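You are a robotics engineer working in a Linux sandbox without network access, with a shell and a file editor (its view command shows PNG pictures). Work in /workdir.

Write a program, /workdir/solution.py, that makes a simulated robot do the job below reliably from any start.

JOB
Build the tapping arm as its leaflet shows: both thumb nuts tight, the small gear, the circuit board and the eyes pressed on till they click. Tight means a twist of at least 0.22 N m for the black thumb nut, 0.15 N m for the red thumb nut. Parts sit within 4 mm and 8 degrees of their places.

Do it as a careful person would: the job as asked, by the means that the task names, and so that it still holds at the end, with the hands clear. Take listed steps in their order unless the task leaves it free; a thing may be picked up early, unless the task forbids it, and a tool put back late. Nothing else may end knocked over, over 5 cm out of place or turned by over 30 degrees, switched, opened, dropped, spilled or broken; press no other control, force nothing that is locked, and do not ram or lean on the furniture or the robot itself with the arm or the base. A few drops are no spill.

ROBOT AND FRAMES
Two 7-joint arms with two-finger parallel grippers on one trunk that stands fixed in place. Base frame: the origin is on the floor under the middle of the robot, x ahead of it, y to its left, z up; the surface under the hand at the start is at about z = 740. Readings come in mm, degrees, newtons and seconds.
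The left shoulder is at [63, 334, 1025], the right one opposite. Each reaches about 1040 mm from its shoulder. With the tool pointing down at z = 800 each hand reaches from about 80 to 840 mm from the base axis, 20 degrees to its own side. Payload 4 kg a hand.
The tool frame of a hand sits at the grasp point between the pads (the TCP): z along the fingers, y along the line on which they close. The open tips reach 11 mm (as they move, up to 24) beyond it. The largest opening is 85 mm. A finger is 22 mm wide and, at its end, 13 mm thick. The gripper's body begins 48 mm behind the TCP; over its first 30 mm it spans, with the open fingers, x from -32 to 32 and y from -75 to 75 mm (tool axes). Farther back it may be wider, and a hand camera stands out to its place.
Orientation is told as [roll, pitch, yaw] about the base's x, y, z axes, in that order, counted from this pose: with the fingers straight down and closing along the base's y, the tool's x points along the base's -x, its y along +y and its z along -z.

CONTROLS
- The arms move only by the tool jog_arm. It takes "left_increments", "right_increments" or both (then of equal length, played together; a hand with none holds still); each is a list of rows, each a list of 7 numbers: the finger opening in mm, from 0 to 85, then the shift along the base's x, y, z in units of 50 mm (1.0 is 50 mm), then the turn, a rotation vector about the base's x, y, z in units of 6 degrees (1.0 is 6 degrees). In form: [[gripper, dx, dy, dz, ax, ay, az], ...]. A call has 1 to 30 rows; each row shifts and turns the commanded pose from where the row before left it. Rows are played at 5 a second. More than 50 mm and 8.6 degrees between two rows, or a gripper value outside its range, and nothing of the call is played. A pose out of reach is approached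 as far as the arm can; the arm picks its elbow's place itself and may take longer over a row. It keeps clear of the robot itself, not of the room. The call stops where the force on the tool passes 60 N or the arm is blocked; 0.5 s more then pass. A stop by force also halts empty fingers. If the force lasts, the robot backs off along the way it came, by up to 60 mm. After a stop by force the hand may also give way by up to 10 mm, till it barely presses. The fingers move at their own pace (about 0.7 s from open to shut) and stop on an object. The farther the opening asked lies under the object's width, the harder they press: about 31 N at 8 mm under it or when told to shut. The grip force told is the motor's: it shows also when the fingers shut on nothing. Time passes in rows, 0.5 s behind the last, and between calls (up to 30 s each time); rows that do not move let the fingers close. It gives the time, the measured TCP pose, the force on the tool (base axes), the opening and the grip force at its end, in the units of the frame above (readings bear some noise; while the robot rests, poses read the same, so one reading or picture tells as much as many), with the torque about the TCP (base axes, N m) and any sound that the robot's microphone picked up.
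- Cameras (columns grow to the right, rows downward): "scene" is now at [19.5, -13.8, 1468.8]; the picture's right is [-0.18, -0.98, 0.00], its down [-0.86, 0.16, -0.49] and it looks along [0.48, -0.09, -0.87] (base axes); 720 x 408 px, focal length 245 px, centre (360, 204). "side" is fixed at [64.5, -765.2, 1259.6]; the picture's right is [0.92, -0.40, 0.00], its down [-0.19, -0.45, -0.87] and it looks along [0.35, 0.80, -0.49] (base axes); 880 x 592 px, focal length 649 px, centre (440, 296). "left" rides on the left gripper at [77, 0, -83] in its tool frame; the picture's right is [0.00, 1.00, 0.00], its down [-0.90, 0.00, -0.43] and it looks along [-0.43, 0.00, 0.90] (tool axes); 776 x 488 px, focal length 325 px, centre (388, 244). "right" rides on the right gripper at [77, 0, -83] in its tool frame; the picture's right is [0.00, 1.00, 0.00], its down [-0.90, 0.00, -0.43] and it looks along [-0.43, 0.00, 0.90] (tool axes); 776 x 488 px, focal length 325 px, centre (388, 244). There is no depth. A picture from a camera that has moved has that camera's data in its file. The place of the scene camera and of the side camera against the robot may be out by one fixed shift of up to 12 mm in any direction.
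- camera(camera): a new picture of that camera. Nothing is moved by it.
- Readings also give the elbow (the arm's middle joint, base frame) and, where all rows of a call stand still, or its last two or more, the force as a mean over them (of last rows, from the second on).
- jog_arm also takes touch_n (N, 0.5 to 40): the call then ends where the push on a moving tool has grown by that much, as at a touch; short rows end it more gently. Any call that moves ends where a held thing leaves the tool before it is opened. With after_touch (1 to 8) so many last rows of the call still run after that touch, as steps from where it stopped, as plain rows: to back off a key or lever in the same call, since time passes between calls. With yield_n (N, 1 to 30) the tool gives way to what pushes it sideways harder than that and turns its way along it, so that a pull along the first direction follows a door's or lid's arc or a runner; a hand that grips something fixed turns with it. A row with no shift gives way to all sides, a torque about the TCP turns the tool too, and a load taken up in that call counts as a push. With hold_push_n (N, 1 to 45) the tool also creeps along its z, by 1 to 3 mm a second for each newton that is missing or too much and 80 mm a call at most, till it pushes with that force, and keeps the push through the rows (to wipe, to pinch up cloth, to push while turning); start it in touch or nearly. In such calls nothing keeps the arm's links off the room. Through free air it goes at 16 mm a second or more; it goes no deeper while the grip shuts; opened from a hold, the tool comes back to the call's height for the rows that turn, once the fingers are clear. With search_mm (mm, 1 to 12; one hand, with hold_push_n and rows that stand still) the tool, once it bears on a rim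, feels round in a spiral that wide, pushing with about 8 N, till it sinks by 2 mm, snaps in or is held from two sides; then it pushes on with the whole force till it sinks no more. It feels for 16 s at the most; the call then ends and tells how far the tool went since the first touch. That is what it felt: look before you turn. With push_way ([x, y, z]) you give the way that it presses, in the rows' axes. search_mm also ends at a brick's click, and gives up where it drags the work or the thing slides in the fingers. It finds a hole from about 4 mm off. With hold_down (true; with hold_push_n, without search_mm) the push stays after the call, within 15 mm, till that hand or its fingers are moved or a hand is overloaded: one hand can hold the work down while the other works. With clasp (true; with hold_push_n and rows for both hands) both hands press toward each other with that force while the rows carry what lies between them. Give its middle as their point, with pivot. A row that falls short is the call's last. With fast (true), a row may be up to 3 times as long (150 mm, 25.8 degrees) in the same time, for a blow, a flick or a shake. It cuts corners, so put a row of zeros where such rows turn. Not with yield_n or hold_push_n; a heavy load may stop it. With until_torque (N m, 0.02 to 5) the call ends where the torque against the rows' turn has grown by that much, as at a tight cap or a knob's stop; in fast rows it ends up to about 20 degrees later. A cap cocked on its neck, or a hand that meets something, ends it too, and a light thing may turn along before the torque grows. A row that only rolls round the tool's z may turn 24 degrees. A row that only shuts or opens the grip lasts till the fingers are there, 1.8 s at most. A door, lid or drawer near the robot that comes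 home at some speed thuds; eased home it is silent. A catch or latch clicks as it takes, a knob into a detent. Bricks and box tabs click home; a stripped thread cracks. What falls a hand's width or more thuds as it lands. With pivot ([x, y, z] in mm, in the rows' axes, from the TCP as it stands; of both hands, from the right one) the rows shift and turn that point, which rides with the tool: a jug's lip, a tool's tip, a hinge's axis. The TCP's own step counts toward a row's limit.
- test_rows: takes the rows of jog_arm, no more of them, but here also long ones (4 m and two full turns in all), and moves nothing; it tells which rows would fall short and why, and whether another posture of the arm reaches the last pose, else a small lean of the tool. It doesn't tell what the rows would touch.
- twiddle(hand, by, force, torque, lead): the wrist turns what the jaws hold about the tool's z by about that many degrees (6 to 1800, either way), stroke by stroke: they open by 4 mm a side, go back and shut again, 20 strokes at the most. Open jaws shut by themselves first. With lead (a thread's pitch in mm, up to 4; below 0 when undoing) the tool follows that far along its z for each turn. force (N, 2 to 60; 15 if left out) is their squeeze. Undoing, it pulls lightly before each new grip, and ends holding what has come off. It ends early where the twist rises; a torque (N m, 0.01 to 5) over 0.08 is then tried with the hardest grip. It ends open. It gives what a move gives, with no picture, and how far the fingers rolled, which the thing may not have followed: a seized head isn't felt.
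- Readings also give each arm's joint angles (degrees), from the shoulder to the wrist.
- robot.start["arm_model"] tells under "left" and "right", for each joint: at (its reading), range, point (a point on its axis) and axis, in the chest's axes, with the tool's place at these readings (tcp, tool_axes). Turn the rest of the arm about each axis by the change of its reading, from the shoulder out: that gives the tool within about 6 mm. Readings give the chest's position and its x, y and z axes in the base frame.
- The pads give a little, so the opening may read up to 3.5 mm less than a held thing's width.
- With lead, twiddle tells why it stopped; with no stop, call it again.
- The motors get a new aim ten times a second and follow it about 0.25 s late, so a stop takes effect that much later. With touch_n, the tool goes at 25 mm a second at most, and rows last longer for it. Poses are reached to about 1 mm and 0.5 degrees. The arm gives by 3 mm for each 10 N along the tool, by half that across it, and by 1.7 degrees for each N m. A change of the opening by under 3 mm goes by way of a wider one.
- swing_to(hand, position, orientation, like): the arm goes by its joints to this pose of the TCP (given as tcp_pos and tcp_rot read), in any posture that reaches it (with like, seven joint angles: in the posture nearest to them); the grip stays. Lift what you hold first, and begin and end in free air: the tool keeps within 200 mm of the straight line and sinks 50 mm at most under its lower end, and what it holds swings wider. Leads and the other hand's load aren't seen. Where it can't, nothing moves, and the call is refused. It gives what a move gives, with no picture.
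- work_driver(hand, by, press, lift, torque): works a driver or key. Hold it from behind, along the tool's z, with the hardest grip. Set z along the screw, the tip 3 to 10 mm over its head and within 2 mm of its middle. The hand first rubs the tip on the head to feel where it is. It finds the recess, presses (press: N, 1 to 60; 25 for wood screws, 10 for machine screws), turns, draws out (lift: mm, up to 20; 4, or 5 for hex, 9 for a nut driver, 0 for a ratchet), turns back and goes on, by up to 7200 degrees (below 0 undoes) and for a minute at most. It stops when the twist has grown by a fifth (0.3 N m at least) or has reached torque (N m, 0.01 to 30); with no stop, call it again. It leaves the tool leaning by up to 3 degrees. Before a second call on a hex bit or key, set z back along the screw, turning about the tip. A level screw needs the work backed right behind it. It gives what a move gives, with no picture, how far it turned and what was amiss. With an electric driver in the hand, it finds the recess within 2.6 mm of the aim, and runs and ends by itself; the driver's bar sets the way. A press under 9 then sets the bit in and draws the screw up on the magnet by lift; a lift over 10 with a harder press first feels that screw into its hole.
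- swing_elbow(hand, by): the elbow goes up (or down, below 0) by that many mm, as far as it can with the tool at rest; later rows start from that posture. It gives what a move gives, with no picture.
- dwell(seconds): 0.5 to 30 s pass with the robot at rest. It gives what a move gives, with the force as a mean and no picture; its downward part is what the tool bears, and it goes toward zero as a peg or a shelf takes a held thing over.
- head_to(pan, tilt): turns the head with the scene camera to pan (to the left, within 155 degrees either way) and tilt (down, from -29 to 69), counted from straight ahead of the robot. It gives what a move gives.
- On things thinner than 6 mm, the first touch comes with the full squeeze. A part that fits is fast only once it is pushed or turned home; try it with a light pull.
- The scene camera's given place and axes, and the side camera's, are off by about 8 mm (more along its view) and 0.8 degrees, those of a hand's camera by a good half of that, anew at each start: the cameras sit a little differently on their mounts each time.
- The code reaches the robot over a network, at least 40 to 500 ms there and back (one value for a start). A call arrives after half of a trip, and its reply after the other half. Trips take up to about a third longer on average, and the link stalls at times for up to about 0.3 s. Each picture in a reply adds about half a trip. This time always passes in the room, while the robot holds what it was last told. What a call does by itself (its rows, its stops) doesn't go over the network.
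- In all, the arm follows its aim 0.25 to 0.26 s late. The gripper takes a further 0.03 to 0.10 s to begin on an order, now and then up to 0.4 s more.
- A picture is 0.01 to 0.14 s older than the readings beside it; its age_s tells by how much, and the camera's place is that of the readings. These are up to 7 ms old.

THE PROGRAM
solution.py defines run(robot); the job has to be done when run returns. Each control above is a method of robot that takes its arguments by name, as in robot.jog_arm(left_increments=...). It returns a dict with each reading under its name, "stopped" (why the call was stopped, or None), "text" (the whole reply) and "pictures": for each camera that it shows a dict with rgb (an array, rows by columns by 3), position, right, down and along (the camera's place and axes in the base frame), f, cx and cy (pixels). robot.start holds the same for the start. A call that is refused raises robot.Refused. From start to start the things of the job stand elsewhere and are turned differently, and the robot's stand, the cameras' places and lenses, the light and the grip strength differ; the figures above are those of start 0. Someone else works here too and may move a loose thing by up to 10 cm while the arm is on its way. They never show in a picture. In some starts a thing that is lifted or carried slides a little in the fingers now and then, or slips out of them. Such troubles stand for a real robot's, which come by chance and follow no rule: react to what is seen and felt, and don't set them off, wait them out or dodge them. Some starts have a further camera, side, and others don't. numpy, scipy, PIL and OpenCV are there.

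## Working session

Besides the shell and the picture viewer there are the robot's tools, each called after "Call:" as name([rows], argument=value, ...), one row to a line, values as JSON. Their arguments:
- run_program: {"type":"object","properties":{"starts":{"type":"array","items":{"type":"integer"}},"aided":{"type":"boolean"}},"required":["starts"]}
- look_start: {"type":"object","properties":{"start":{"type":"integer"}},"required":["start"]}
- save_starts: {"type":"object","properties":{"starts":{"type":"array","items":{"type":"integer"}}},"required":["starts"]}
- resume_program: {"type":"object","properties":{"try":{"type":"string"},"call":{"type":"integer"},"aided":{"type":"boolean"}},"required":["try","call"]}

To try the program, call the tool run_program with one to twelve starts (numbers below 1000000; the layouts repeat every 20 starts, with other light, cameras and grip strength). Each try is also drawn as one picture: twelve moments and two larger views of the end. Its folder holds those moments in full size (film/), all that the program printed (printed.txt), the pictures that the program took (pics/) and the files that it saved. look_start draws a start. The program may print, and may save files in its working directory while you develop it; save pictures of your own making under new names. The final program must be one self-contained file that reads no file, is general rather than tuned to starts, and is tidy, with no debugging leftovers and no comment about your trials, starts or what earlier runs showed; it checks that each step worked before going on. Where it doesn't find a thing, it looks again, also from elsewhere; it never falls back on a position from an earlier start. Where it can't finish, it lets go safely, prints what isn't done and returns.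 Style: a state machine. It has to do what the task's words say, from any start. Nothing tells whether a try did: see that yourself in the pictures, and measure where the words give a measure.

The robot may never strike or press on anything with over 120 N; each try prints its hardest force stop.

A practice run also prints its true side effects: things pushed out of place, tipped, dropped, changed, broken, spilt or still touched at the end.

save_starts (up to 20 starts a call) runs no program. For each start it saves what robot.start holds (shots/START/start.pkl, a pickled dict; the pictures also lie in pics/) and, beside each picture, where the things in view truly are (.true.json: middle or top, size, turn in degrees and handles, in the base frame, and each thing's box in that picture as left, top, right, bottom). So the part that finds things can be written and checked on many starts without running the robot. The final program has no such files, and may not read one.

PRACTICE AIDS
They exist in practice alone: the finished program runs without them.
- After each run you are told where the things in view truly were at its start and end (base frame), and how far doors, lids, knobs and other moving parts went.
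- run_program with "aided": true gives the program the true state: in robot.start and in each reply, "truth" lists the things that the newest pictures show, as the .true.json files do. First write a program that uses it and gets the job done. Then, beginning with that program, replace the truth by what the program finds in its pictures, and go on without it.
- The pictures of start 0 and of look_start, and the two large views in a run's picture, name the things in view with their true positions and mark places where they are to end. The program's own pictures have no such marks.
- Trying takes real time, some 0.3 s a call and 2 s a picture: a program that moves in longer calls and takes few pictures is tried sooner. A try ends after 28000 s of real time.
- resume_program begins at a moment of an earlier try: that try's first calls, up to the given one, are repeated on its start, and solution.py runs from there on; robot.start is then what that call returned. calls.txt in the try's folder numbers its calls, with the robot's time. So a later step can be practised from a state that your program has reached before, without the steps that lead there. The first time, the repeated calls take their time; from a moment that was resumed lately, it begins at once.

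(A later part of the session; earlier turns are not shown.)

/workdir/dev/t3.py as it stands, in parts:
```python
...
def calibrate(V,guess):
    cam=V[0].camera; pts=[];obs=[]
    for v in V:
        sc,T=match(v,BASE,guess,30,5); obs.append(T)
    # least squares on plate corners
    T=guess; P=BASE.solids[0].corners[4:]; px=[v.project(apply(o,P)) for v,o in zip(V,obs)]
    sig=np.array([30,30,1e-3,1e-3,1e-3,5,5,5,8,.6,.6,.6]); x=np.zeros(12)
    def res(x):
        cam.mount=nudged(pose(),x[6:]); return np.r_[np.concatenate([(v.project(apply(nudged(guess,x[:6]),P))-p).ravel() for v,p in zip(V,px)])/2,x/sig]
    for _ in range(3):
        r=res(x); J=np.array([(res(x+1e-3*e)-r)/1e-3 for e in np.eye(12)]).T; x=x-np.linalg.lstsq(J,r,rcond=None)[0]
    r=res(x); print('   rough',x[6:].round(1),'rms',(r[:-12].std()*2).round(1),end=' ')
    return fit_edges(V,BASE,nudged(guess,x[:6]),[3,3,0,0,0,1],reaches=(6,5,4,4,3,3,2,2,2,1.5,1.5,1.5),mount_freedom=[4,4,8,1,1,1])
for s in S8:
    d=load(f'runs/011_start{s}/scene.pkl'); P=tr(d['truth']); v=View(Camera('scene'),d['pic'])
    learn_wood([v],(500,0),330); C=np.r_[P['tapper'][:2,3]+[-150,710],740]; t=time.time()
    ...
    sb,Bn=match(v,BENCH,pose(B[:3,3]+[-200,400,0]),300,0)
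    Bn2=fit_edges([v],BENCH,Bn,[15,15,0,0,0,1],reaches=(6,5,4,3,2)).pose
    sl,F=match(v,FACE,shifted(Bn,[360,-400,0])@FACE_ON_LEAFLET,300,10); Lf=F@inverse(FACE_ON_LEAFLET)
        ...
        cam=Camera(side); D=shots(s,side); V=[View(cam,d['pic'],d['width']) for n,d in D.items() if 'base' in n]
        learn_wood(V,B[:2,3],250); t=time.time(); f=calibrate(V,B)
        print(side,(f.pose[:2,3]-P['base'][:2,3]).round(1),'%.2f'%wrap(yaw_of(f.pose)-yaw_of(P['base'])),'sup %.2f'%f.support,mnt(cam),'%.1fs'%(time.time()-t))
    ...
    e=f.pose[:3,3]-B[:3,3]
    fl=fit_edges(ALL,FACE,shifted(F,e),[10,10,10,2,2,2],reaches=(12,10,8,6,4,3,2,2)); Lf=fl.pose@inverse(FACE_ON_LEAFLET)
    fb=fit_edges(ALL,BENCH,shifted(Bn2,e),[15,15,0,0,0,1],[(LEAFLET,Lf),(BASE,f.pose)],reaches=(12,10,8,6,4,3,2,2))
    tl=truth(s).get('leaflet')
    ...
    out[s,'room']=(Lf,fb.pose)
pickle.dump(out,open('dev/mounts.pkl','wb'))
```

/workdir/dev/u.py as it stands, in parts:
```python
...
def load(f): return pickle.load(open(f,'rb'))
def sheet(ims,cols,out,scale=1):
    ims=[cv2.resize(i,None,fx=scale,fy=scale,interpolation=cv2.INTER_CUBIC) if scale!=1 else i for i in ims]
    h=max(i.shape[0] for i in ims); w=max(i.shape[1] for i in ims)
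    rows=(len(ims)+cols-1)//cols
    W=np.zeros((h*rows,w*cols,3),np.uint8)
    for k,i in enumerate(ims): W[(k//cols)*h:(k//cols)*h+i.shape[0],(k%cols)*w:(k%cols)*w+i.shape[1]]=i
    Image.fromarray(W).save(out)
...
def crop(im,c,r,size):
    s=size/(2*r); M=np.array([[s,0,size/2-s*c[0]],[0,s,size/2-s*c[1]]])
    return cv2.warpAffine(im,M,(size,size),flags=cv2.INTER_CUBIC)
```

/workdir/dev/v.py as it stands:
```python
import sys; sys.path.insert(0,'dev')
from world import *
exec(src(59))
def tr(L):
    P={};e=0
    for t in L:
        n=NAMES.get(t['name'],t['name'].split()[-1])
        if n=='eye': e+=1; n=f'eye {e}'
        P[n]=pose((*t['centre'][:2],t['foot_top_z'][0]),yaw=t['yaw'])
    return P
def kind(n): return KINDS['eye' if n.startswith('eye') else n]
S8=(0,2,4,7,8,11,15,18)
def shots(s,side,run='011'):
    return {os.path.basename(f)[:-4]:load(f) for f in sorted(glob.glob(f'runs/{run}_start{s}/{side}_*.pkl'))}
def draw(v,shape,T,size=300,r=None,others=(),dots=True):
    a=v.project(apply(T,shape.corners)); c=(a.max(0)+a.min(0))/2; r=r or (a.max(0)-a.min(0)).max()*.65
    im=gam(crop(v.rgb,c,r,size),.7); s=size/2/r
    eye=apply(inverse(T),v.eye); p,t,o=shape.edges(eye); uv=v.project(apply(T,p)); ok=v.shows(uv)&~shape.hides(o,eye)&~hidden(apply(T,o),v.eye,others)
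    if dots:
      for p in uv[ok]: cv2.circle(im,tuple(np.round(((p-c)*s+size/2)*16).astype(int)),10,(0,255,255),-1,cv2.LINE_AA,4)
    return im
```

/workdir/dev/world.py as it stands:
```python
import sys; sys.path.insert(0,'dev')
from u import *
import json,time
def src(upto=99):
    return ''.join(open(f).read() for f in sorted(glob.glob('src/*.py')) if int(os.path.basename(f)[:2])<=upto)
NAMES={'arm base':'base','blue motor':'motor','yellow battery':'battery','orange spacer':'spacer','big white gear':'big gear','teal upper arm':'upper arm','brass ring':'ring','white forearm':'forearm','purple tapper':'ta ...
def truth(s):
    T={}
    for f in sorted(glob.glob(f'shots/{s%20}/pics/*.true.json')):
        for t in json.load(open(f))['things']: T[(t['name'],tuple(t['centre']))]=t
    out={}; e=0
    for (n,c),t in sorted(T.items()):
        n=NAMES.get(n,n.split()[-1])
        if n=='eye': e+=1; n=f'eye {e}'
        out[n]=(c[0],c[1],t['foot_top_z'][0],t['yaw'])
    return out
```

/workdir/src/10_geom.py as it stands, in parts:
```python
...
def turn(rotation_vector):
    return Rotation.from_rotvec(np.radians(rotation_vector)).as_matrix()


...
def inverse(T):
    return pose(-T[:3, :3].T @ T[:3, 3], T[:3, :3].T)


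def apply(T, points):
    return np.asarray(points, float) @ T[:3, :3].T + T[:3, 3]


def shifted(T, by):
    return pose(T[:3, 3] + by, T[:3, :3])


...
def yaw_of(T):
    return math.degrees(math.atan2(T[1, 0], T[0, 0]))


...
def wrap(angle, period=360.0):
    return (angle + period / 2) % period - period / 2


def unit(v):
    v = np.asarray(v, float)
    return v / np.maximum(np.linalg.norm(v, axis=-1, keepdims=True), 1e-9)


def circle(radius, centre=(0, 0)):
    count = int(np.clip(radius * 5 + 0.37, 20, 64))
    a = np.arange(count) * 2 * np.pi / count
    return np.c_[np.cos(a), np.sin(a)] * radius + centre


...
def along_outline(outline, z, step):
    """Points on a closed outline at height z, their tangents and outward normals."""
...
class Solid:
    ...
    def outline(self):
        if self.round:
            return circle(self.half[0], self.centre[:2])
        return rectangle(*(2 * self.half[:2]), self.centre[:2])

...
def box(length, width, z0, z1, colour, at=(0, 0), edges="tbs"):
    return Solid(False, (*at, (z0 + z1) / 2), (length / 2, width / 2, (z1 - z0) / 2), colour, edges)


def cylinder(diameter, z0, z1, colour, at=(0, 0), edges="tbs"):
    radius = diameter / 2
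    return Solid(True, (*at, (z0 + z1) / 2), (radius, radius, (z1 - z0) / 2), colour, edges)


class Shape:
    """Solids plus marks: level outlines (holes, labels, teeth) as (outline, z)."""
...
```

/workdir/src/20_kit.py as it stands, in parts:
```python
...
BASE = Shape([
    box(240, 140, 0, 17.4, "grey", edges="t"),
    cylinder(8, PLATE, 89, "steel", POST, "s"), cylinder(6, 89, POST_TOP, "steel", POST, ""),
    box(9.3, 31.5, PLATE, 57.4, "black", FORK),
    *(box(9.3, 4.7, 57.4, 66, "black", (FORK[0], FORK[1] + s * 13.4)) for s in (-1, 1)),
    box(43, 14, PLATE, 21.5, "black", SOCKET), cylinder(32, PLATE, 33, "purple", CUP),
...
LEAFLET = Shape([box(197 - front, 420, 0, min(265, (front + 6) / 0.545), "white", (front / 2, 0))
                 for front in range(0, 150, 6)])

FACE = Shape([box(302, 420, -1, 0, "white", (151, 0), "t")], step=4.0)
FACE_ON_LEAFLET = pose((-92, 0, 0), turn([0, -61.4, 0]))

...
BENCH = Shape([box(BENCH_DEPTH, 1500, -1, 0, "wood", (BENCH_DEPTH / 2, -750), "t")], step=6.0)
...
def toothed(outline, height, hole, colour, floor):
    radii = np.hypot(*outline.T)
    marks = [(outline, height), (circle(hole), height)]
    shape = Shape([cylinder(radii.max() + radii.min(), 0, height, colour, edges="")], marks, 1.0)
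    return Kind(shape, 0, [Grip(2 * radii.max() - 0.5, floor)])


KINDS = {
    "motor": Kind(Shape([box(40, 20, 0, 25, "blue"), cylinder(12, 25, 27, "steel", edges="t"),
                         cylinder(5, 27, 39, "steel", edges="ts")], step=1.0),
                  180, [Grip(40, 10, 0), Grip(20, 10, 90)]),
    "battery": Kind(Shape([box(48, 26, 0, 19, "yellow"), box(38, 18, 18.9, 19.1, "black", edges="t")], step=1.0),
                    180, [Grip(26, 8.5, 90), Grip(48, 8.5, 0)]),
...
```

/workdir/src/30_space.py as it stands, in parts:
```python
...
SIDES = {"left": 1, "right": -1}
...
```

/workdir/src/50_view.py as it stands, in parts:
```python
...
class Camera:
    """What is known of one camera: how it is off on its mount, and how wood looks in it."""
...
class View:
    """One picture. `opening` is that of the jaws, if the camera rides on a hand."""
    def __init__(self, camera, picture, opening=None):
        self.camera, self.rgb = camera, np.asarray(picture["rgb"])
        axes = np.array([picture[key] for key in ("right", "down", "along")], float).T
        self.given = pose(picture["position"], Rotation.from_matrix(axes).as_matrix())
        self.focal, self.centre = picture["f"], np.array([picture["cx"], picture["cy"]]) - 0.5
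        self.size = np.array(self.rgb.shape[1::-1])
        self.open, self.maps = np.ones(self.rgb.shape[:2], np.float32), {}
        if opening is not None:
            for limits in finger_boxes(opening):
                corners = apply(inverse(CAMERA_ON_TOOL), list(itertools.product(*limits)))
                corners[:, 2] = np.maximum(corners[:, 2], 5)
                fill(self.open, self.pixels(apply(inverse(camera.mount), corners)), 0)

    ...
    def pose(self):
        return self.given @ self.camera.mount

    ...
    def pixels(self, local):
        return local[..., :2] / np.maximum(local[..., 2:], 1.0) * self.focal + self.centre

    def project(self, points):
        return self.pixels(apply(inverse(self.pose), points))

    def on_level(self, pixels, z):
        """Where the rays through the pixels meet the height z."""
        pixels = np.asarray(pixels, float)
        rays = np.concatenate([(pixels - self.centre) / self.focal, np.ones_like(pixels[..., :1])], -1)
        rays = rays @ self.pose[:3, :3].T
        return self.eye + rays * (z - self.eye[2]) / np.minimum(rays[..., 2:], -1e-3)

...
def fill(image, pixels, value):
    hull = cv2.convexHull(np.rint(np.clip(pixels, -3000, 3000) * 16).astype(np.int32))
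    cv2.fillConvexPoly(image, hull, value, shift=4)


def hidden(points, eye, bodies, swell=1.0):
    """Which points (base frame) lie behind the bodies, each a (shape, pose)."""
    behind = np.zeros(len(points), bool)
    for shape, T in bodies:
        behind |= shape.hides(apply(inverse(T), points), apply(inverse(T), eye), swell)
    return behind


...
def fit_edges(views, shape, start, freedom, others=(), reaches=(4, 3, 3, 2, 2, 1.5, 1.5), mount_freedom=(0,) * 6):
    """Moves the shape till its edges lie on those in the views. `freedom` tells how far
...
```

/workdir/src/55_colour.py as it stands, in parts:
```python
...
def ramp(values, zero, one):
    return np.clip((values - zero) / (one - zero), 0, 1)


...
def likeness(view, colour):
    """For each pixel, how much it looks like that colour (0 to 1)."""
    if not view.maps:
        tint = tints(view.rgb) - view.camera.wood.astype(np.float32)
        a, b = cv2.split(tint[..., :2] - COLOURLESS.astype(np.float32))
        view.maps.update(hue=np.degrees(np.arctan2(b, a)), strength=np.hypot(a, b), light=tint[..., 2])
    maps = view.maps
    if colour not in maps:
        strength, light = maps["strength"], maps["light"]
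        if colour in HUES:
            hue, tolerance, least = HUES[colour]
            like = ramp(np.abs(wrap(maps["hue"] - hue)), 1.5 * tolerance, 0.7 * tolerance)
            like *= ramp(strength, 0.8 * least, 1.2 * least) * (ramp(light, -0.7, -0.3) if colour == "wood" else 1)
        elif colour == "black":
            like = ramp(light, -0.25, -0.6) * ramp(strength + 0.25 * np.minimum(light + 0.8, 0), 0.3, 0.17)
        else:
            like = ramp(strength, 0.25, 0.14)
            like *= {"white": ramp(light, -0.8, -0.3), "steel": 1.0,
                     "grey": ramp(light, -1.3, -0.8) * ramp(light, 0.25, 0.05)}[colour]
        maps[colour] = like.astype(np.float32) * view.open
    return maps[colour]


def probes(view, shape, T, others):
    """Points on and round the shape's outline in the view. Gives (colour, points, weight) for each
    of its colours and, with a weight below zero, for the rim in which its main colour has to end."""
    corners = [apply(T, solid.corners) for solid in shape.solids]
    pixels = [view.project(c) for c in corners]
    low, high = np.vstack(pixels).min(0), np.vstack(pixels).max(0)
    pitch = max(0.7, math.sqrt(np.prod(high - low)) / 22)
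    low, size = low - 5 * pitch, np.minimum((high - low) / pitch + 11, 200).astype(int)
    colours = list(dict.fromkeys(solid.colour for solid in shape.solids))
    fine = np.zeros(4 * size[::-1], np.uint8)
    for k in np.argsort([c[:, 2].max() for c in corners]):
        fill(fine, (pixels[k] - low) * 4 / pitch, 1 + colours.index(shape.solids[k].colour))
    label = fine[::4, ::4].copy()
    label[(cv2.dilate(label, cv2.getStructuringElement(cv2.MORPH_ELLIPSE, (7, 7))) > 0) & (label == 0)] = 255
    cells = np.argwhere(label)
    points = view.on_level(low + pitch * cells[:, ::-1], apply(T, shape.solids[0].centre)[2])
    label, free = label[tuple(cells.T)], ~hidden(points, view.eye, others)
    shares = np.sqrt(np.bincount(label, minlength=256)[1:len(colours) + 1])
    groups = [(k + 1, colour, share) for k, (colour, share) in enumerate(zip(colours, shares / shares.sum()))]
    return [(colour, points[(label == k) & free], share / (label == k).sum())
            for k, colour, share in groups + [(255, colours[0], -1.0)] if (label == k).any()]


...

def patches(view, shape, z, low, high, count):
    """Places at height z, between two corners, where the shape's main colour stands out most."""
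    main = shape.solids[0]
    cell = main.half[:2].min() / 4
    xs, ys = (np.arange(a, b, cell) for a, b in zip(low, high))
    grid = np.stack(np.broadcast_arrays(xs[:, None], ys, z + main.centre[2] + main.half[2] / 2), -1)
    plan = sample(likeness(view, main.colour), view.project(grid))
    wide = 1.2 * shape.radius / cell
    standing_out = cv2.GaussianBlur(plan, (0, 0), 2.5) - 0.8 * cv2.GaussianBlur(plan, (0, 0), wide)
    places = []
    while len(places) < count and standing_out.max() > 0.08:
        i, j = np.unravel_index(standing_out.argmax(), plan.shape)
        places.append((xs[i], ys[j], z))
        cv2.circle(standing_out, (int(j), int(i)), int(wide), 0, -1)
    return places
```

```bash
cd /workdir && python - <<'E'
s=open('src/55_colour.py').read()
old=s[s.index('def probes'):s.index('def patches')]
new='''def painted_probes(view, shape, T, others):
    """Points on and round the shape's outline in the view. Gives (colour, points, weight) for each
    of its colours and, with a weight below zero, for the rim in which its main colour has to end."""
    corners = [apply(T, solid.corners) for solid in shape.solids]
    to_camera = inverse(view.pose)
    if apply(to_camera, np.vstack(corners))[:, 2].min() < 25:
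        return []
    pixels = [view.pixels(apply(to_camera, c)) for c in corners]
    low, high = np.vstack(pixels).min(0), np.vstack(pixels).max(0)
    pitch = max(0.7, math.sqrt(np.prod(high - low)) / 22)
    low, size = low - 5 * pitch, np.minimum((high - low) / pitch + 11, 200).astype(int)
    colours = list(dict.fromkeys(solid.colour for solid in shape.solids))
    fine = np.zeros(4 * size[::-1], np.uint8)
    for k in np.argsort([c[:, 2].max() for c in corners]):
        fill(fine, (pixels[k] - low) * 4 / pitch, 1 + colours.index(shape.solids[k].colour))
    label = fine[::4, ::4].copy()
    label[(cv2.dilate(label, cv2.getStructuringElement(cv2.MORPH_ELLIPSE, (7, 7))) > 0) & (label == 0)] = 255
    cells = np.argwhere(label)
    points = view.on_level(low + pitch * cells[:, ::-1], apply(T, shape.solids[0].centre)[2])
    label, free = label[tuple(cells.T)], ~hidden(points, view.eye, others)
    shares = np.sqrt(np.bincount(label, minlength=256)[1:len(colours) + 1])
    groups = [(k + 1, colour, share) for k, (colour, share) in enumerate(zip(colours, shares / shares.sum()))]
    return [(colour, points[(label == k) & free], share / (label == k).sum())
            for k, colour, share in groups + [(255, colours[0], -1.0)] if (label == k).any()]


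def border_probes(view, shape, T, others):
    """The like for a large flat sheet: points just within and just beyond its border."""
    points, _, outward = along_outline(shape.solids[0].outline(), 0, 15)
    free = ~hidden(apply(T, points), view.eye, others)
    return [(shape.solids[0].colour, apply(T, np.vstack([(points - side * gap * outward)[free] for gap in (2, 6, 13)])),
             side / (3 * len(points))) for side in (1, -1)]


def sample(image, pixels):
    return cv2.remap(image, pixels.astype(np.float32), None, cv2.INTER_LINEAR)


def agreement(views, shape, T, shifts, others, probes):
    """For each shift of the shape: how well the colours agree, and the share that is in sight."""
    gain, seen = np.zeros((2, len(shifts))), np.zeros((2, len(shifts)))
    for view in views:
        to_camera = inverse(view.pose)
        moves = (shifts @ to_camera[:3, :3].T).astype(np.float32)[:, None]
        for colour, points, weight in probes(view, shape, T, others):
            if len(points):
                pixels = view.pixels(apply(to_camera, points).astype(np.float32) + moves)
                gain[int(weight < 0)] += weight * sample(likeness(view, colour), pixels).sum(1)
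                seen[int(weight < 0)] += abs(weight) * sample(view.open, pixels).sum(1)
    return (gain / np.maximum(seen, 0.4)).sum(0), seen[0]


def verdict(views, shape, T, others=()):
    """The agreement of colours with the shape just there, and the share of it that is in sight."""
    score, seen = agreement(views, shape, T, np.zeros((1, 3)), others, painted_probes)
    return score[0], seen[0]


def turned(T, angle):
    return pose(T[:3, 3], pose(yaw=angle)[:3, :3] @ T[:3, :3])


def match(views, shape, guess, reach, swing, others=(), depth=False, probes=painted_probes):
    """The best agreement of colours within `reach` mm and `swing` degrees of the guess, and its
    pose. With `depth` the shape may also come nearer to the camera or go farther from it."""
    step = min(15.0, 400 / shape.radius)
    grid = np.array([(x, y, 0) for x in np.linspace(-1, 1, 9) for y in np.linspace(-1, 1, 9)])
    if depth:
        grid = np.vstack([grid + k * unit(views[0].eye - guess[:3, 3]) for k in (0, -0.3, 0.3, -0.6, 0.6)])
    while True:
        options, count = [], math.ceil(swing / step - 0.01)
        for angle in step * np.arange(-count, count + 1):
            scores, _ = agreement(views, shape, turned(guess, angle), reach * grid, others, probes)
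            options.append((scores.max(), shifted(turned(guess, angle), reach * grid[scores.argmax()])))
        score, guess = max(options, key=lambda option: option[0])
        if reach < 4:
            return score, guess
        reach, swing, step = reach / 3, min(swing, 0.8 * step), step / 2.5


'''
s=s.replace(old,new)
s=s.replace('''        elif colour == "black":''','''        elif colour == "paper":
            like = 1 - likeness(view, "wood")
        elif colour == "black":''')
open('src/55_colour.py','w').write(s)
s=open('src/20_kit.py').read()
s=s.replace('box(302, 420, -1, 0, "white"','box(302, 420, -1, 0, "paper"')
open('src/20_kit.py','w').write(s)
s=open('src/50_view.py').read()
s=s.replace('''        self.focal, self.centre = picture["f"], np.array([picture["cx"], picture["cy"]]) - 0.5''','''        self.focal, self.centre = float(picture["f"]), np.float32([picture["cx"], picture["cy"]]) - 0.5''')
s=s.replace('''        return local[..., :2] / np.maximum(local[..., 2:], 1.0) * self.focal + self.centre''','''        scale = self.focal / np.maximum(local[..., 2], 1.0)
        return np.stack([local[..., k] * scale + self.centre[k] for k in (0, 1)], -1)''')
open('src/50_view.py','w').write(s)
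s=open('dev/t3.py').read()
s=s.replace('match(v,BASE,guess,30,5)','match([v],BASE,guess,30,5,depth=True)').replace('match(v,','match([v],')
s=s.replace("Bn2=fit_edges([v],BENCH,Bn,[15,15,0,0,0,1],reaches=(6,5,4,3,2)).pose","_,Bn2=match([v],BENCH,Bn,40,0,probes=border_probes)")
s=s.replace("sl,F=match([v],FACE,shifted(Bn,[360,-400,0])@FACE_ON_LEAFLET,300,10);","sl,F=match([v],FACE,shifted(Bn,[380,-400,0])@FACE_ON_LEAFLET,120,0,[(BASE,B)]); sl,F=match([v],FACE,F,25,6,[(BASE,B)],probes=border_probes);")
s=s.replace("fl=fit_edges(ALL,FACE,shifted(F,e),[10,10,10,2,2,2],reaches=(12,10,8,6,4,3,2,2))","t=time.time(); s1,F=match(ALL,FACE,shifted(F,e),20,3,probes=border_probes); s2,Bn2=match(ALL,BENCH,shifted(Bn2,e),20,0,[(BASE,f.pose),(FACE,F)],probes=border_probes); Lf=F@inverse(FACE_ON_LEAFLET); print('   hand match %.2f %.2f'%(s1,s2),(Lf[:3,3]-C).round(1),round(yaw_of(Lf),1),(Bn2[:2,3]-C[:2]).round(1),'%.1fs'%(time.time()-t),end=''); e=0*e\n    fl=fit_edges(ALL,FACE,F,[10,10,10,2,2,2],reaches=(6,4,3,2,2))").replace("[(LEAFLET,Lf),(BASE,f.pose)],reaches=(12,10,8,6,4,3,2,2)","[(LEAFLET,Lf),(BASE,f.pose)],reaches=(6,4,3,2,2)")
s=s.replace("f=calibrate(V,B)","f=calibrate([v for v in [View(cam,d['pic'],d['width']) for d in D.values()] if verdict([v],BASE,B)[1]>.5],B)")
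open('dev/t3.py','w').write(s)
E
python dev/t3.py
```

```text
0 bench 0.58 [-22.  21.] [-12.   9.] leaflet 0.42 [ 374. -374.] 0.0 base err [-6.  6.] 1.8s
   rough [-3.2  5.2 -2.2 -0.1  0.   0.1] rms 2.0 left [1.3 1.1] -0.36 sup 0.48 [-2.3  5.4 -3.4 -0.2 -0.2  0.1] 3.2s
   rough [ 1.   0.1 -2.2 -0.1  0.1 -0.3] rms 0.9 right [0.1 0.1] -0.02 sup 0.44 [ 1.4  0.6 -1.6  0.   0.  -0.2] 3.4s
   hand match 0.63 0.67 [ 382.9 -379.2   -0. ] -0.1 [-0.4 -0.4] 3.1s   leaflet [ 382.7 -381.     2.8] -0.1 1.3 sup 0.55 None bench [0.6 0.3] -0.1 sup 0.54
2 bench 0.48 [-32.   7.] [-19.  -5.] leaflet 0.40 [ 351. -367.] 0.4 base err [-15.  -1.] 1.6s
   rough [-0.9 -2.   4.4 -0.2 -0.5  1. ] rms 1.6 left [1.3 0.7] 0.10 sup 0.56 [-2.  -2.8  4.9 -0.3 -0.2  0.2] 3.3s
   rough [-0.7  5.6 -2.3  0.4  0.   0.1] rms 1.5 right [-0.   0.1] 0.16 sup 0.55 [-1.8  7.1 -1.9  0.7  0.2  0. ] 3.6s
   hand match 0.64 0.60 [ 366.9 -369.9   -0. ] -0.0 [0.2 0.7] 2.3s   leaflet [ 366.2 -368.7    1.3] 0.1 1.3 sup 0.46 None bench [1.6 0.4] -0.07 sup 0.44
4 bench 0.50 [-23.  -8.] [-25. -11.] leaflet 0.41 [ 368. -388.] -0.6 base err [-13.  -7.] 1.6s
   rough [-1.4  0.1  5.6  0.2 -0.3 -0.4] rms 2.2 left [-1.1  1.2] 0.08 sup 0.56 [-2.3 -2.   5.9 -0.1 -0.1 -0.3] 3.4s
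   rough [ 5.9 -2.6  9.8  0.3  0.1  0.3] rms 1.1 right [ 0.2 -0.2] 0.02 sup 0.52 [ 6.7 -4.  10.9  0.1 -0.   0.3] 3.0s
   hand match 0.70 0.69 [ 381.8 -380.7    0. ] 0.0 [0.  0.4] 2.6s   leaflet [ 381.9 -379.7    2.5] 0.2 1.4 sup 0.47 None bench [-1.1 -0.2] 0.16 sup 0.42
7 bench 0.49 [-9. 33.] [-18.  12.] leaflet 0.39 [ 364. -360.] -0.6 base err [-15.  16.] 1.5s
   rough [-0.2  3.6 -6.5  0.1 -0.1  0.1] rms 2.6 left [ 0.8 -0.5] 0.01 sup 0.55 [-1.2  4.1 -6.2  0.2  0.1  0.2] 3.8s
   rough [ 1.   0.4 10.1 -0.1 -0.   0.4] rms 2.5 right [-0.   0.6] -0.04 sup 0.53 [ 2.   1.2  8.4 -0.  -0.3  0.2] 3.9s
   hand match 0.75 0.76 [ 382.6 -379.4    0. ] -0.1 [-0.2 -1. ] 2.7s   leaflet [ 383.1 -380.3    4.1] -0.1 0.6 sup 0.58 [ 387. -380.] bench [ 0.7 -0.8] -0.06 sup 0.53
8 bench 0.49 [-2.  8.] [-2. -2.] leaflet 0.35 [ 371. -389.] -0.9 base err [ 4. -0.] 1.5s
   rough [ 0.4 -2.  -0.6  0.4  0.1  0.3] rms 2.0 left [ 0.6 -0.7] 0.40 sup 0.57 [ 1.7 -2.1  0.3  0.4 -0.1  0.3] 3.5s
   rough [  1.1   1.  -12.9   0.2   0.1   0. ] rms 2.2 right [0.3 0.6] 0.14 sup 0.57 [  1.3  -0.4 -12.9   0.2  -0.1   0.3] 2.9s
   hand match 0.52 0.61 [ 365.1 -386.1   -0. ] -1.6 [ 0.1 -0.5] 2.9s   leaflet [ 365.3 -386.7    4.3] -1.7 1.1 sup 0.65 [ 369. -386.] bench [ 1.  -1.3] -0.09 sup 0.57
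11 bench 0.52 [-4. 35.] [-2. 10.] leaflet 0.44 [ 375. -360.] 0.1 base err [-6. 17.] 1.7s
   rough [-0.5  7.9 -0.9 -0.3  0.1  0. ] rms 1.9 left [ 1.6 -0.2] -1.31 sup 0.59 [-0.7  6.9 -1.8 -0.4 -0.1  1.1] 3.2s
   rough [ 4.8  2.7 -2.7  0.2  0.1 -0. ] rms 1.8 right [0.1 0.9] 0.02 sup 0.52 [ 5.2  1.6 -1.4  0.1 -0.2 -0.1] 3.7s
   hand match 0.66 0.71 [ 383.  -384.8   -0. ] -0.3 [ 0.4 -0.7] 3.0s   leaflet [ 383.3 -386.1    2.6] -0.3 0.8 sup 0.40 [ 387. -380.] bench [ 0.1 -0.8] -0.01 sup 0.46
15 bench 0.57 [-16.  -5.] [-34. -10.] leaflet 0.36 [ 361. -391.] -0.3 base err [-16.  -9.] 1.7s
   rough [-0.9 -3.2 -2.   0.2 -0.5  0.3] rms 1.7 left [ 0.9 -0.8] -0.39 sup 0.44 [ 1.6 -2.9 -3.2  0.2 -1.   0.3] 3.6s
   rough [-0.7  6.9 -2.  -0.2 -0.2  0.3] rms 0.6 right [0.4 0.3] -0.40 sup 0.47 [-2.8  7.9 -1.3  0.1  0.2  0.6] 3.7s
   hand match 0.74 0.64 [ 383.3 -382.6   -0. ] -0.1 [-0.  -0.7] 3.0s   leaflet [ 383.5 -380.8    4.6] -0.1 0.3 sup 0.45 None bench [ 0.7 -1.6] -0.01 sup 0.60
18 bench 0.51 [-14.  -3.] [-18.   3.] leaflet 0.38 [ 370. -416.] 0.2 base err [-7.  0.] 1.6s
   rough [-1.7  1.3 -5.6 -0.   0.1  0.1] rms 1.3 left [-0.7 -0.2] 0.95 sup 0.50 [-1.8 -1.1 -5.4 -0.3  0.3 -0.6] 3.0s
   rough [-1.   3.   3.5  0.2  0.  -0.1] rms 2.2 right [ 0.8 -0.3] -0.01 sup 0.45 [-5.6  2.4  3.1  0.1  0.8  0.3] 3.5s
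   hand match 0.59 0.60 [ 379.6 -413.7    0. ] 1.1 [-0.4  0.2] 3.0s   leaflet [ 379.6 -414.6    2.1] 0.9 1.4 sup 0.46 None bench [0.2 0.1] 0.06 sup 0.36
```

```bash
cd /workdir && sed -i 's/FACE_ON_LEAFLET = pose((-92, 0, 0)/FACE_ON_LEAFLET = pose((-96, 0, 0)/' src/20_kit.py && python - <<'E'
s=open('src/55_colour.py').read()
old=s[s.index('def patches'):]
new='''def patches(views, shape, z, low, high, count, screens=()):
    """Places at height z, between two corners, where the shape's main colour stands out most."""
    main = shape.solids[0]
    cell = main.half[:2].min() / 3
    xs, ys = (np.arange(a, b, cell) for a, b in zip(low, high))
    grid = np.stack(np.broadcast_arrays(xs[:, None], ys, z + main.centre[2] + main.half[2] / 2), -1)
    plan, seen = np.zeros((2, len(xs), len(ys)), np.float32)
    for view in views:
        pixels, free = view.project(grid), np.ones_like(view.open)
        for screen, T in screens:
            corners = apply(inverse(view.pose) @ T, screen.corners)
            fill(free, view.pixels(corners), 0)
        plan += sample(likeness(view, main.colour) * free, pixels)
        seen += sample(view.open * free, pixels)
    plan /= np.maximum(seen, 1)
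    wide = 1.2 * shape.radius / cell
    standing_out = cv2.GaussianBlur(plan, (0, 0), 2) - 0.8 * cv2.GaussianBlur(plan, (0, 0), wide)
    places = []
    while len(places) < count and standing_out.max() > 0.06:
        i, j = np.unravel_index(standing_out.argmax(), plan.shape)
        places.append(pose((xs[i], ys[j], z)))
        cv2.circle(standing_out, (int(j), int(i)), int(wide), 0, -1)
    return places


def best_views(views, shape, T, others, count):
    """The views that show the place most fully and from nearest."""
    merits = [verdict([view], shape, T, others)[1] for view in views]
    order = np.argsort([-merit * (1 - np.linalg.norm(view.eye - T[:3, 3]) / 2000) for merit, view in zip(merits, views)])
    return [views[k] for k in order[:count] if merits[k] > 0.3]
'''
s=s.replace(old,new)
open('src/55_colour.py','w').write(s)
E
cat > dev/t4.py <<'E'
from v import *
M=load('dev/mounts.pkl')
for s in map(int,sys.argv[1:]):
    P=tr(load(f'runs/011_start{s}/scene.pkl')['truth']); V=[]
    for side in SIDES:
        cam=Camera(side); cam.mount,cam.wood,B=M[s,side]; V+=[View(cam,d['pic'],d['width']) for d in shots(s,side).values()]
    Lf,C=M[s,'room']; F=Lf@pose((-92,0,0),turn([0,-61.4,0])); O=[(FACE,F),(BASE,B)]; t=time.time(); print('== start',s)
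    for n,k in KINDS.items():
        R=[]; z=745 if n=='tapper' else 740
        for g in patches(V,k.shape,z,C[:2,3]+[0,-900],C[:2,3]+[486,0],4,[(FACE,F),(Shape(BASE.solids[:1]),B)]):
            W=best_views(V,k.shape,g,O,3)
            if not W: continue
            sc,T=match(W[:1],k.shape,g,k.shape.radius*.6+5,k.period/2,O); sc,T=match(W,k.shape,T,3,0,O)
            near=min(P,key=lambda m:np.linalg.norm(P[m][:2,3]-T[:2,3])); e=np.linalg.norm(P[near][:2,3]-T[:2,3])
            R.append((sc,('*%.1f/%.0f'%(e,wrap(yaw_of(T)-yaw_of(P[near]),k.period) if k.period else 0) if near.startswith(n) else near.replace(' ','')) if e<40 else '?'))
        print(n+':',' '.join('%.2f %s'%r for r in sorted(R,reverse=True)[:3 if n=='eye' else 2]),end=' | ')
    print('%.0fs'%(time.time()-t))
E
python dev/t4.py 0 2 4 7 > /tmp/a & python dev/t4.py 8 11 15 18 > /tmp/b; wait; cat /tmp/a /tmp/b
```

```text
== start 0
motor: 0.84 *0.9/-3 0.83 *0.8/-3 | battery: 0.63 *1.0/2 0.63 *0.5/0 | board: 0.58 *1.8/-3 0.58 *1.4/-3 | small gear: 0.65 *1.7/0 0.63 *1.7/0 | spacer: 0.85 *0.8/0 0.85 *0.7/0 | big gear: 0.70 *3.0/0 0.44 forearm | upper arm: 0.73 *0.9/0 0.73 *0.8/0 | ring: 0.83 *0.7/0 0.83 *0.9/0 | black nut: 0.80 *0.9/0 0.28 ? | forearm: 0.79 *1.2/1 0.57 ? | tapper: 0.48 *1.1/0 0.48 *0.9/0 | red nut: 0.81 *1.3/0 0.80 smallgear | eye: 0.48 *2.1/0 0.39 *2.0/0 0.05 ? | 23s
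== start 2
motor: 0.82 *1.0/1 0.82 *1.2/-1 | battery: 0.67 *2.0/1 0.66 *1.8/-2 | board: 0.73 *1.7/1 0.72 *1.8/-1 | small gear: 0.61 *2.9/0 0.60 *2.6/0 | spacer: 0.84 *1.5/0 0.84 *1.3/0 | big gear: 0.75 *1.8/0 0.49 forearm | upper arm: 0.73 *1.4/1 0.68 *0.9/1 | ring: 0.87 *1.9/0 0.37 battery | black nut: 0.82 *0.6/0 0.39 ? | forearm: 0.77 *1.2/0 0.39 biggear | tapper: 0.57 *0.4/0 0.49 *0.5/0 | red nut: 0.85 smallgear 0.83 smallgear | eye: 0.20 ? 0.14 ? 0.14 ? | 19s
== start 4
motor: 0.78 *0.6/-3 0.74 *1.5/-3 | battery: 0.68 *2.7/-1 0.66 *2.6/1 | board: 0.69 *2.3/-1 0.69 *2.3/-1 | small gear: 0.64 *1.0/0 0.63 *0.5/0 | spacer: 0.79 *0.8/0 0.79 *1.0/0 | big gear: 0.73 *3.0/0 0.46 forearm | upper arm: 0.78 *3.6/1 0.75 *1.4/1 | ring: 0.80 *1.8/0 0.80 *1.7/0 | black nut: 0.78 *0.3/0 0.29 ? | forearm: 0.75 *1.0/-1 0.39 biggear | tapper: 0.41 *0.4/0 0.40 *1.3/0 | red nut: 0.80 smallgear 0.79 smallgear | eye: 0.25 ? -0.06 biggear -0.07 biggear | 20s
== start 7
motor: 0.72 *1.0/3 0.72 *1.4/3 | battery: 0.68 *0.1/-1 0.67 *0.8/-2 | board: 0.81 *1.6/-2 0.70 *1.2/-2 | small gear: 0.58 *1.2/0 0.56 *1.0/0 | spacer: 0.76 *0.3/0 0.76 *1.1/0 | big gear: 0.74 *1.0/0 0.49 forearm | upper arm: 0.76 *0.8/1 0.75 *1.8/1 | ring: 0.79 *0.4/0 0.37 battery | black nut: 0.68 *0.8/0 0.34 ? | forearm: 0.71 *1.3/0 0.38 biggear | tapper: 0.44 *0.4/0 0.44 *0.3/0 | red nut: 0.81 smallgear 0.81 smallgear | eye: 0.26 ? 0.21 ? -0.00 forearm | 19s
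== start 8
motor: 0.74 *1.1/-1 0.74 *0.7/-1 | battery: 0.63 *1.5/-2 0.63 *0.6/-2 | board: 0.69 *0.9/-1 0.68 *0.4/-1 | small gear: 0.66 *1.5/0 0.66 *1.6/0 | spacer: 0.78 *0.6/0 0.78 *0.6/0 | big gear: 0.73 *2.5/0 0.51 forearm | upper arm: 0.85 *2.2/-1 0.74 *2.3/-1 | ring: 0.86 *0.8/0 0.41 battery | black nut: 0.28 ? 0.27 ? | forearm: 0.79 *1.7/-1 0.39 biggear | tapper: 0.51 *0.8/0 0.51 *1.0/0 | red nut: 0.82 smallgear 0.82 smallgear | eye: 0.41 *1.4/0 0.18 ? 0.11 ? | 20s
== start 11
motor: 0.58 *3.5/3 0.56 *4.2/3 | battery: 0.62 *0.6/0 0.57 *3.1/0 | board: 0.65 *3.8/-3 0.63 *3.3/-1 | small gear: 0.63 *1.8/0 0.63 *1.8/0 | spacer: 0.57 *5.2/0 0.57 *5.1/0 | big gear: 0.65 *0.9/0 0.53 forearm | upper arm: 0.71 *0.7/-2 0.64 *4.5/-3 | ring: 0.63 *1.0/0 0.31 battery | black nut: 0.40 ? 0.28 ? | forearm: 0.75 *1.5/-1 0.39 biggear | tapper: 0.43 *0.7/0 0.43 *0.7/0 | red nut: 0.75 smallgear 0.75 smallgear | eye: 0.47 *1.9/0 0.42 *1.0/0 0.01 ? | 18s
== start 15
motor: 0.72 *0.1/-1 0.70 *0.8/2 | battery: 0.57 *0.9/-0 0.57 *1.3/-0 | board: 0.66 *2.5/4 0.66 *2.5/4 | small gear: 0.62 *3.0/0 0.62 *2.6/0 | spacer: 0.85 *0.9/0 0.85 *1.0/0 | big gear: 0.65 *1.1/0 0.50 forearm | upper arm: 0.74 *1.3/-1 0.74 *0.8/-0 | ring: 0.86 *1.6/0 0.39 battery | black nut: 0.73 *1.0/0 0.24 ? | forearm: 0.77 *1.1/0 0.45 ? | tapper: 0.52 *0.6/0 0.52 *0.3/0 | red nut: 0.82 smallgear 0.82 smallgear | eye: -0.08 ? -0.10 ? -0.15 ? | 20s
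== start 18
motor: 0.55 *5.6/7 0.55 *5.6/7 | battery: 0.52 *1.3/2 0.52 *3.0/2 | board: 0.59 *0.8/1 0.59 *0.1/1 | small gear: 0.62 rednut 0.62 rednut | spacer: 0.49 *2.9/0 0.48 *1.9/0 | big gear: 0.70 *2.3/0 0.50 forearm | upper arm: 0.71 *2.8/-2 0.69 *1.9/-179 | ring: 0.64 *1.8/0 0.33 battery | black nut: 0.73 *2.0/0 0.31 ? | forearm: 0.76 *1.1/-1 0.37 biggear | tapper: 0.46 *0.6/0 0.46 *0.6/0 | red nut: 0.78 smallgear 0.74 *0.4/0 | eye: 0.31 ? 0.18 ? 0.07 ? | 19s
```

```bash
cd /workdir && cat > dev/t5.py <<'E'
from v import *
M=load('dev/mounts.pkl'); ims=[]
for s in S8:
    P=tr(load(f'runs/011_start{s}/scene.pkl')['truth'])
    cam=Camera('right'); cam.mount,cam.wood,B=M[s,'right']; V=[View(cam,d['pic'],d['width']) for d in shots(s,'right').values()]
    row=[]
    for n,cols in (('eye 1','white black steel'),('eye 2','white black steel'),('black nut','white black steel'),('red nut','red red red')):
        k=kind(n); v=best_views(V,k.shape,P[n],(),1)[0]; c=v.project(P[n][:3,3]+[0,0,6])
        row+=[gam(crop(v.rgb,c,24,110)),crop((np.dstack([likeness(v,q) for q in cols.split()])*255).astype(np.uint8),c,24,110)]
    cam=Camera('left'); cam.mount,cam.wood,B=M[s,'left']; V=[View(cam,d['pic'],d['width']) for d in shots(s,'left').values()]
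    for n in ('small gear','ring','spacer'):
        k=kind(n); v=best_views(V,k.shape,P[n],(),1)[0]; c=v.project(P[n][:3,3]+[0,0,6])
        row+=[draw(v,k.shape,P[n],110,24),crop((np.dstack([likeness(v,q) for q in ('red','brass','orange')])*255).astype(np.uint8),c,24,110)]
    ims+=row
sheet(ims,14,'dev/t.png')
E
python dev/t5.py
```

```text
(no output)
```

View /workdir/dev/t.png

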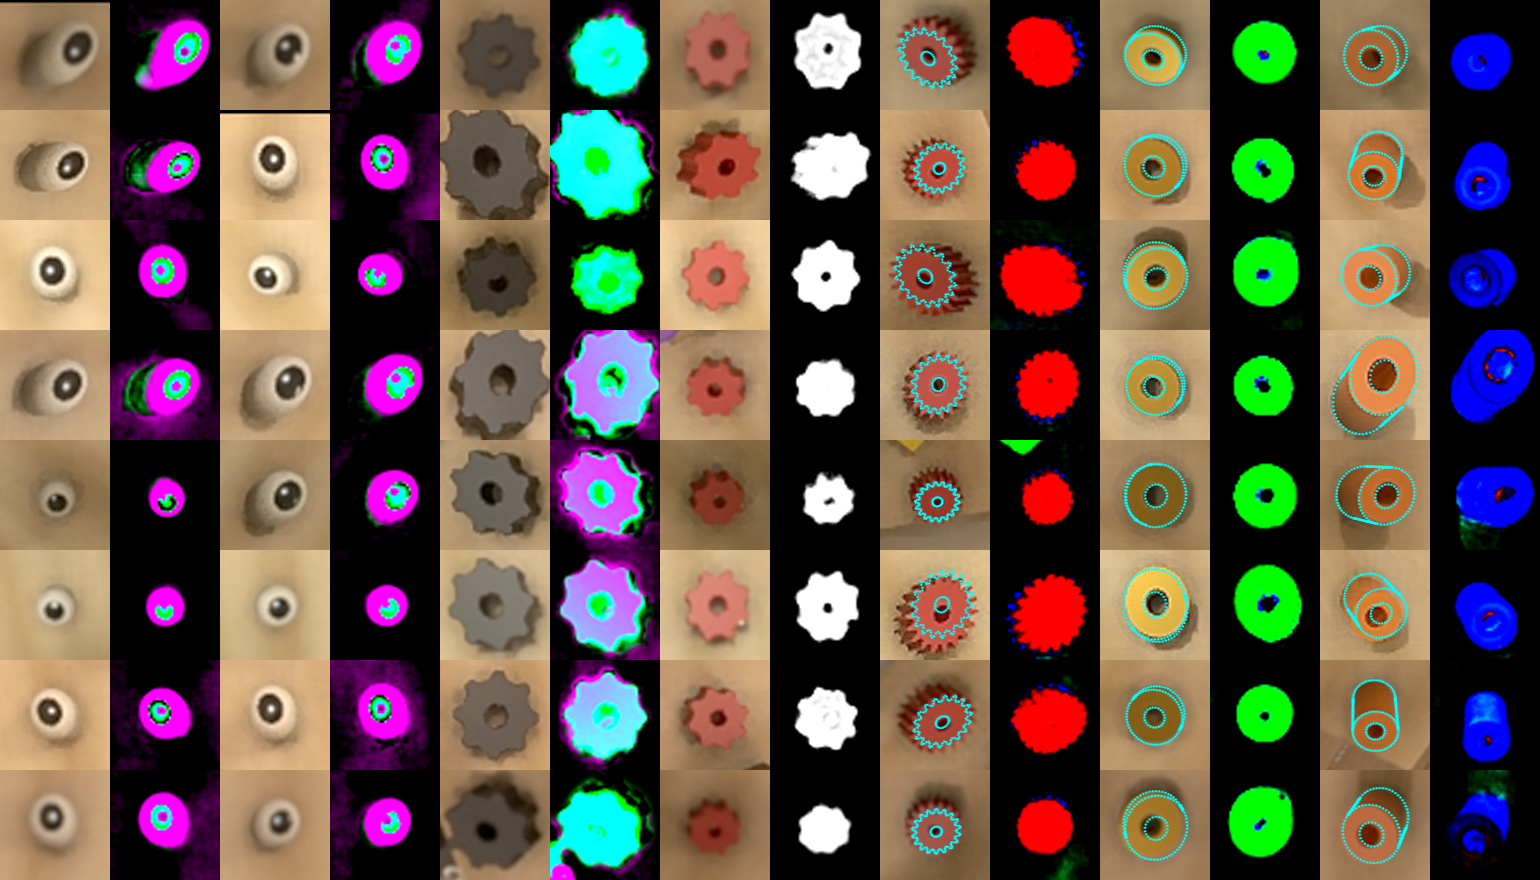

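```bash
cd /workdir && python - <<'E'
s=open('src/55_colour.py').read()
old=s[s.index('    wide = 1.2 * shape.radius / cell'):s.index('def best_views')]
new='''    wide = shape.radius / cell + 1
    steps = np.arange(-int(wide) - 3, int(wide) + 4)
    far = np.hypot(steps[:, None], steps)
    core, rim = np.exp(-far / 3) * (far < wide - 1), (far > wide) & (far < wide + 3)
    standing_out = cv2.filter2D(plan, -1, core / core.sum() - 1.6 * rim / rim.sum(), borderType=cv2.BORDER_REPLICATE)
    places = []
    while len(places) < count and standing_out.max() > 0.08:
        i, j = np.unravel_index(standing_out.argmax(), plan.shape)
        places.append(pose((xs[i], ys[j], z)))
        cv2.circle(standing_out, (int(j), int(i)), int(1.5 * wide), 0, -1)
    return places


'''
s=s.replace(old,new)
s=s.replace('like = ramp(light, -0.25, -0.6) * ramp','like = ramp(light, 0.15, -0.55) * ramp')
s=s.replace('''    label[(cv2.dilate(label, cv2.getStructuringElement(cv2.MORPH_ELLIPSE, (7, 7))) > 0) & (label == 0)] = 255
''','''    gap = cv2.distanceTransform((fine == 0).astype(np.uint8), cv2.DIST_L2, 3)[::4, ::4] / 4 - 1 / pitch
    label[(gap > 0) & (gap <= 3)] = 255
''').replace('low, size = low - 5 * pitch, np.minimum((high - low) / pitch + 11, 200)','low, size = low - 6 * pitch, np.minimum((high - low) / pitch + 13, 200)')
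open('src/55_colour.py','w').write(s)
s=open('src/20_kit.py').read()
s=s.replace('cylinder(radii.max() + radii.min(), 0, height, colour, edges="")','cylinder(1.6 * radii.max() + 0.4 * radii.min(), 0, height, colour, edges="")')
open('src/20_kit.py','w').write(s)
s=open('dev/t4.py').read()
s=s.replace("C[:2,3]+[486,0],4,","C[:2,3]+[486,0],5 if n in('eye','black nut') else 3,").replace("3 if n=='eye' else 2","3 if n=='eye' else 2")
s=s.replace("sc,T=match(W,k.shape,T,3,0,O)","sc,T=match(W,k.shape,T,3,0,O); sc=np.mean([match([w],k.shape,T,3.9,0,O)[0] for w in W])")
open('dev/t4.py','w').write(s)
E
python dev/t4.py 0 2 4 7 > /tmp/a & python dev/t4.py 8 11 15 18 > /tmp/b; wait; cat /tmp/a /tmp/b
```

```text
== start 0
motor: 0.85 *0.8/1 0.43 ? | battery: 0.72 *0.9/0 0.31 ? | board: 0.65 *2.0/-3 0.06 ? | small gear: 0.89 *1.4/0 0.78 rednut | spacer: 0.90 *0.6/0 0.27 tapper | big gear: 0.84 *2.9/0 0.56 forearm | upper arm: 0.79 *1.9/0 | ring: 0.93 *0.7/0 0.44 ? | black nut: 0.76 *1.1/0 0.38 ? | forearm: 0.83 *1.2/-0 0.57 ? | tapper: 0.38 *1.1/0 0.13 ? | red nut: 0.79 *2.1/0 0.76 smallgear | eye: 0.74 *1.4/0 0.50 *2.0/0 0.39 ? | 18s
== start 2
motor: 0.87 *1.0/0 0.29 ? | battery: 0.74 *1.9/1 0.19 ? | board: 0.75 *1.8/1 0.10 ? | small gear: 0.87 *2.1/0 0.84 rednut | spacer: 0.88 *1.7/0 0.38 ? | big gear: 0.88 *2.4/0 0.55 forearm | upper arm: 0.72 *1.6/1 | ring: 0.92 *1.6/0 0.43 battery | black nut: 0.76 *1.3/0 0.32 ? | forearm: 0.80 *1.2/1 0.41 biggear | tapper: 0.39 *0.5/0 0.28 ? | red nut: 0.81 *1.7/0 0.80 smallgear | eye: 0.72 *0.5/0 0.59 *0.4/0 0.31 ? | 16s
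== start 4
motor: 0.84 *0.6/-5 0.22 ? | battery: 0.75 *2.2/-1 0.39 ? | board: 0.70 *2.6/-1 | small gear: 0.89 *0.9/0 0.77 rednut | spacer: 0.85 *1.6/0 0.17 ? | big gear: 0.88 *2.0/0 0.54 forearm | upper arm: 0.70 *1.4/-180 | ring: 0.92 *1.1/0 0.43 battery | black nut: 0.72 *0.6/0 0.32 ? | forearm: 0.77 *1.2/1 0.44 biggear | tapper: 0.32 *0.7/0 0.32 *1.2/0 | red nut: 0.76 smallgear 0.75 *0.4/0 | eye: 0.57 *1.6/0 0.52 *1.4/0 0.36 ? | 15s
== start 7
motor: 0.76 *1.4/2 0.25 ? | battery: 0.77 *0.3/-1 0.17 ring | board: 0.82 *1.5/-2 0.08 ? | small gear: 0.88 *1.4/0 0.80 rednut | spacer: 0.79 *0.3/0 0.27 tapper | big gear: 0.89 *0.7/0 0.57 forearm | upper arm: 0.76 *1.8/1 | ring: 0.92 *0.4/0 0.36 battery | black nut: 0.71 *1.0/0 0.41 ? | forearm: 0.76 *1.1/0 0.42 biggear | tapper: 0.36 *0.4/0 0.11 ? | red nut: 0.82 *0.1/0 0.77 smallgear | eye: 0.59 *2.3/0 0.50 *1.6/0 0.37 ? | 16s
== start 8
motor: 0.77 *1.0/0 0.26 ? | battery: 0.76 *1.0/0 0.13 ring | board: 0.71 *0.4/3 | small gear: 0.91 *0.8/0 0.83 rednut | spacer: 0.87 *0.6/0 0.15 ? | big gear: 0.89 *1.1/0 0.60 forearm | upper arm: 0.84 *2.4/-1 | ring: 0.94 *0.8/0 0.44 battery | black nut: 0.62 *2.1/0 0.41 ? | forearm: 0.83 *1.6/-1 0.43 biggear | tapper: 0.51 *0.7/0 0.20 ? | red nut: 0.77 smallgear 0.75 *0.9/0 | eye: 0.63 *1.4/0 0.62 *1.3/0 0.32 ? | 16s
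== start 11
motor: 0.77 *3.5/3 0.74 *3.7/3 | battery: 0.79 *0.7/-2 0.41 ? | board: 0.73 *2.8/-0 0.12 ? | small gear: 0.86 *1.4/0 0.77 rednut | spacer: 0.91 *5.4/0 0.70 *7.2/0 | big gear: 0.88 *1.5/0 0.58 forearm | upper arm: 0.79 *0.5/1 | ring: 0.87 *0.8/0 0.31 battery | black nut: 0.63 *2.7/0 0.39 ? | forearm: 0.79 *1.6/-1 0.42 biggear | tapper: 0.42 *1.2/0 0.04 *22.6/0 | red nut: 0.74 smallgear 0.73 *1.4/0 | eye: 0.70 *1.0/0 0.67 *1.9/0 0.38 ? | 17s
== start 15
motor: 0.80 *0.4/2 0.37 ? | battery: 0.72 *1.5/-0 0.69 *1.0/-0 | board: 0.69 *2.5/4 0.09 ? | small gear: 0.88 *2.3/0 0.81 rednut | spacer: 0.90 *1.6/0 0.76 *3.0/0 | big gear: 0.86 *1.6/0 0.57 forearm | upper arm: 0.75 *1.4/-2 | ring: 0.94 *1.6/0 0.43 battery | black nut: 0.72 *0.8/0 0.32 ? | forearm: 0.81 *1.3/-1 0.46 ? | tapper: 0.55 *0.4/0 0.12 ? | red nut: 0.79 *0.4/0 0.77 smallgear | eye: 0.50 *0.4/0 0.37 ? 0.32 ? | 16s
== start 18
motor: 0.72 *4.7/7 0.71 *3.8/7 | battery: 0.73 *3.0/2 0.30 ? | board: 0.68 *0.3/1 0.12 upperarm | small gear: 0.92 *0.8/0 0.84 rednut | spacer: 0.72 *3.1/0 0.38 ? | big gear: 0.87 *1.7/0 0.59 forearm | upper arm: 0.78 *2.3/-1 | ring: 0.92 *2.3/0 0.29 ? | black nut: 0.68 *1.9/0 0.31 ? | forearm: 0.85 *0.4/0 0.43 biggear | tapper: 0.42 *0.6/0 0.27 forearm | red nut: 0.78 smallgear 0.73 *1.0/0 | eye: 0.53 *0.9/0 0.49 *1.0/0 0.41 ? | 15s
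```

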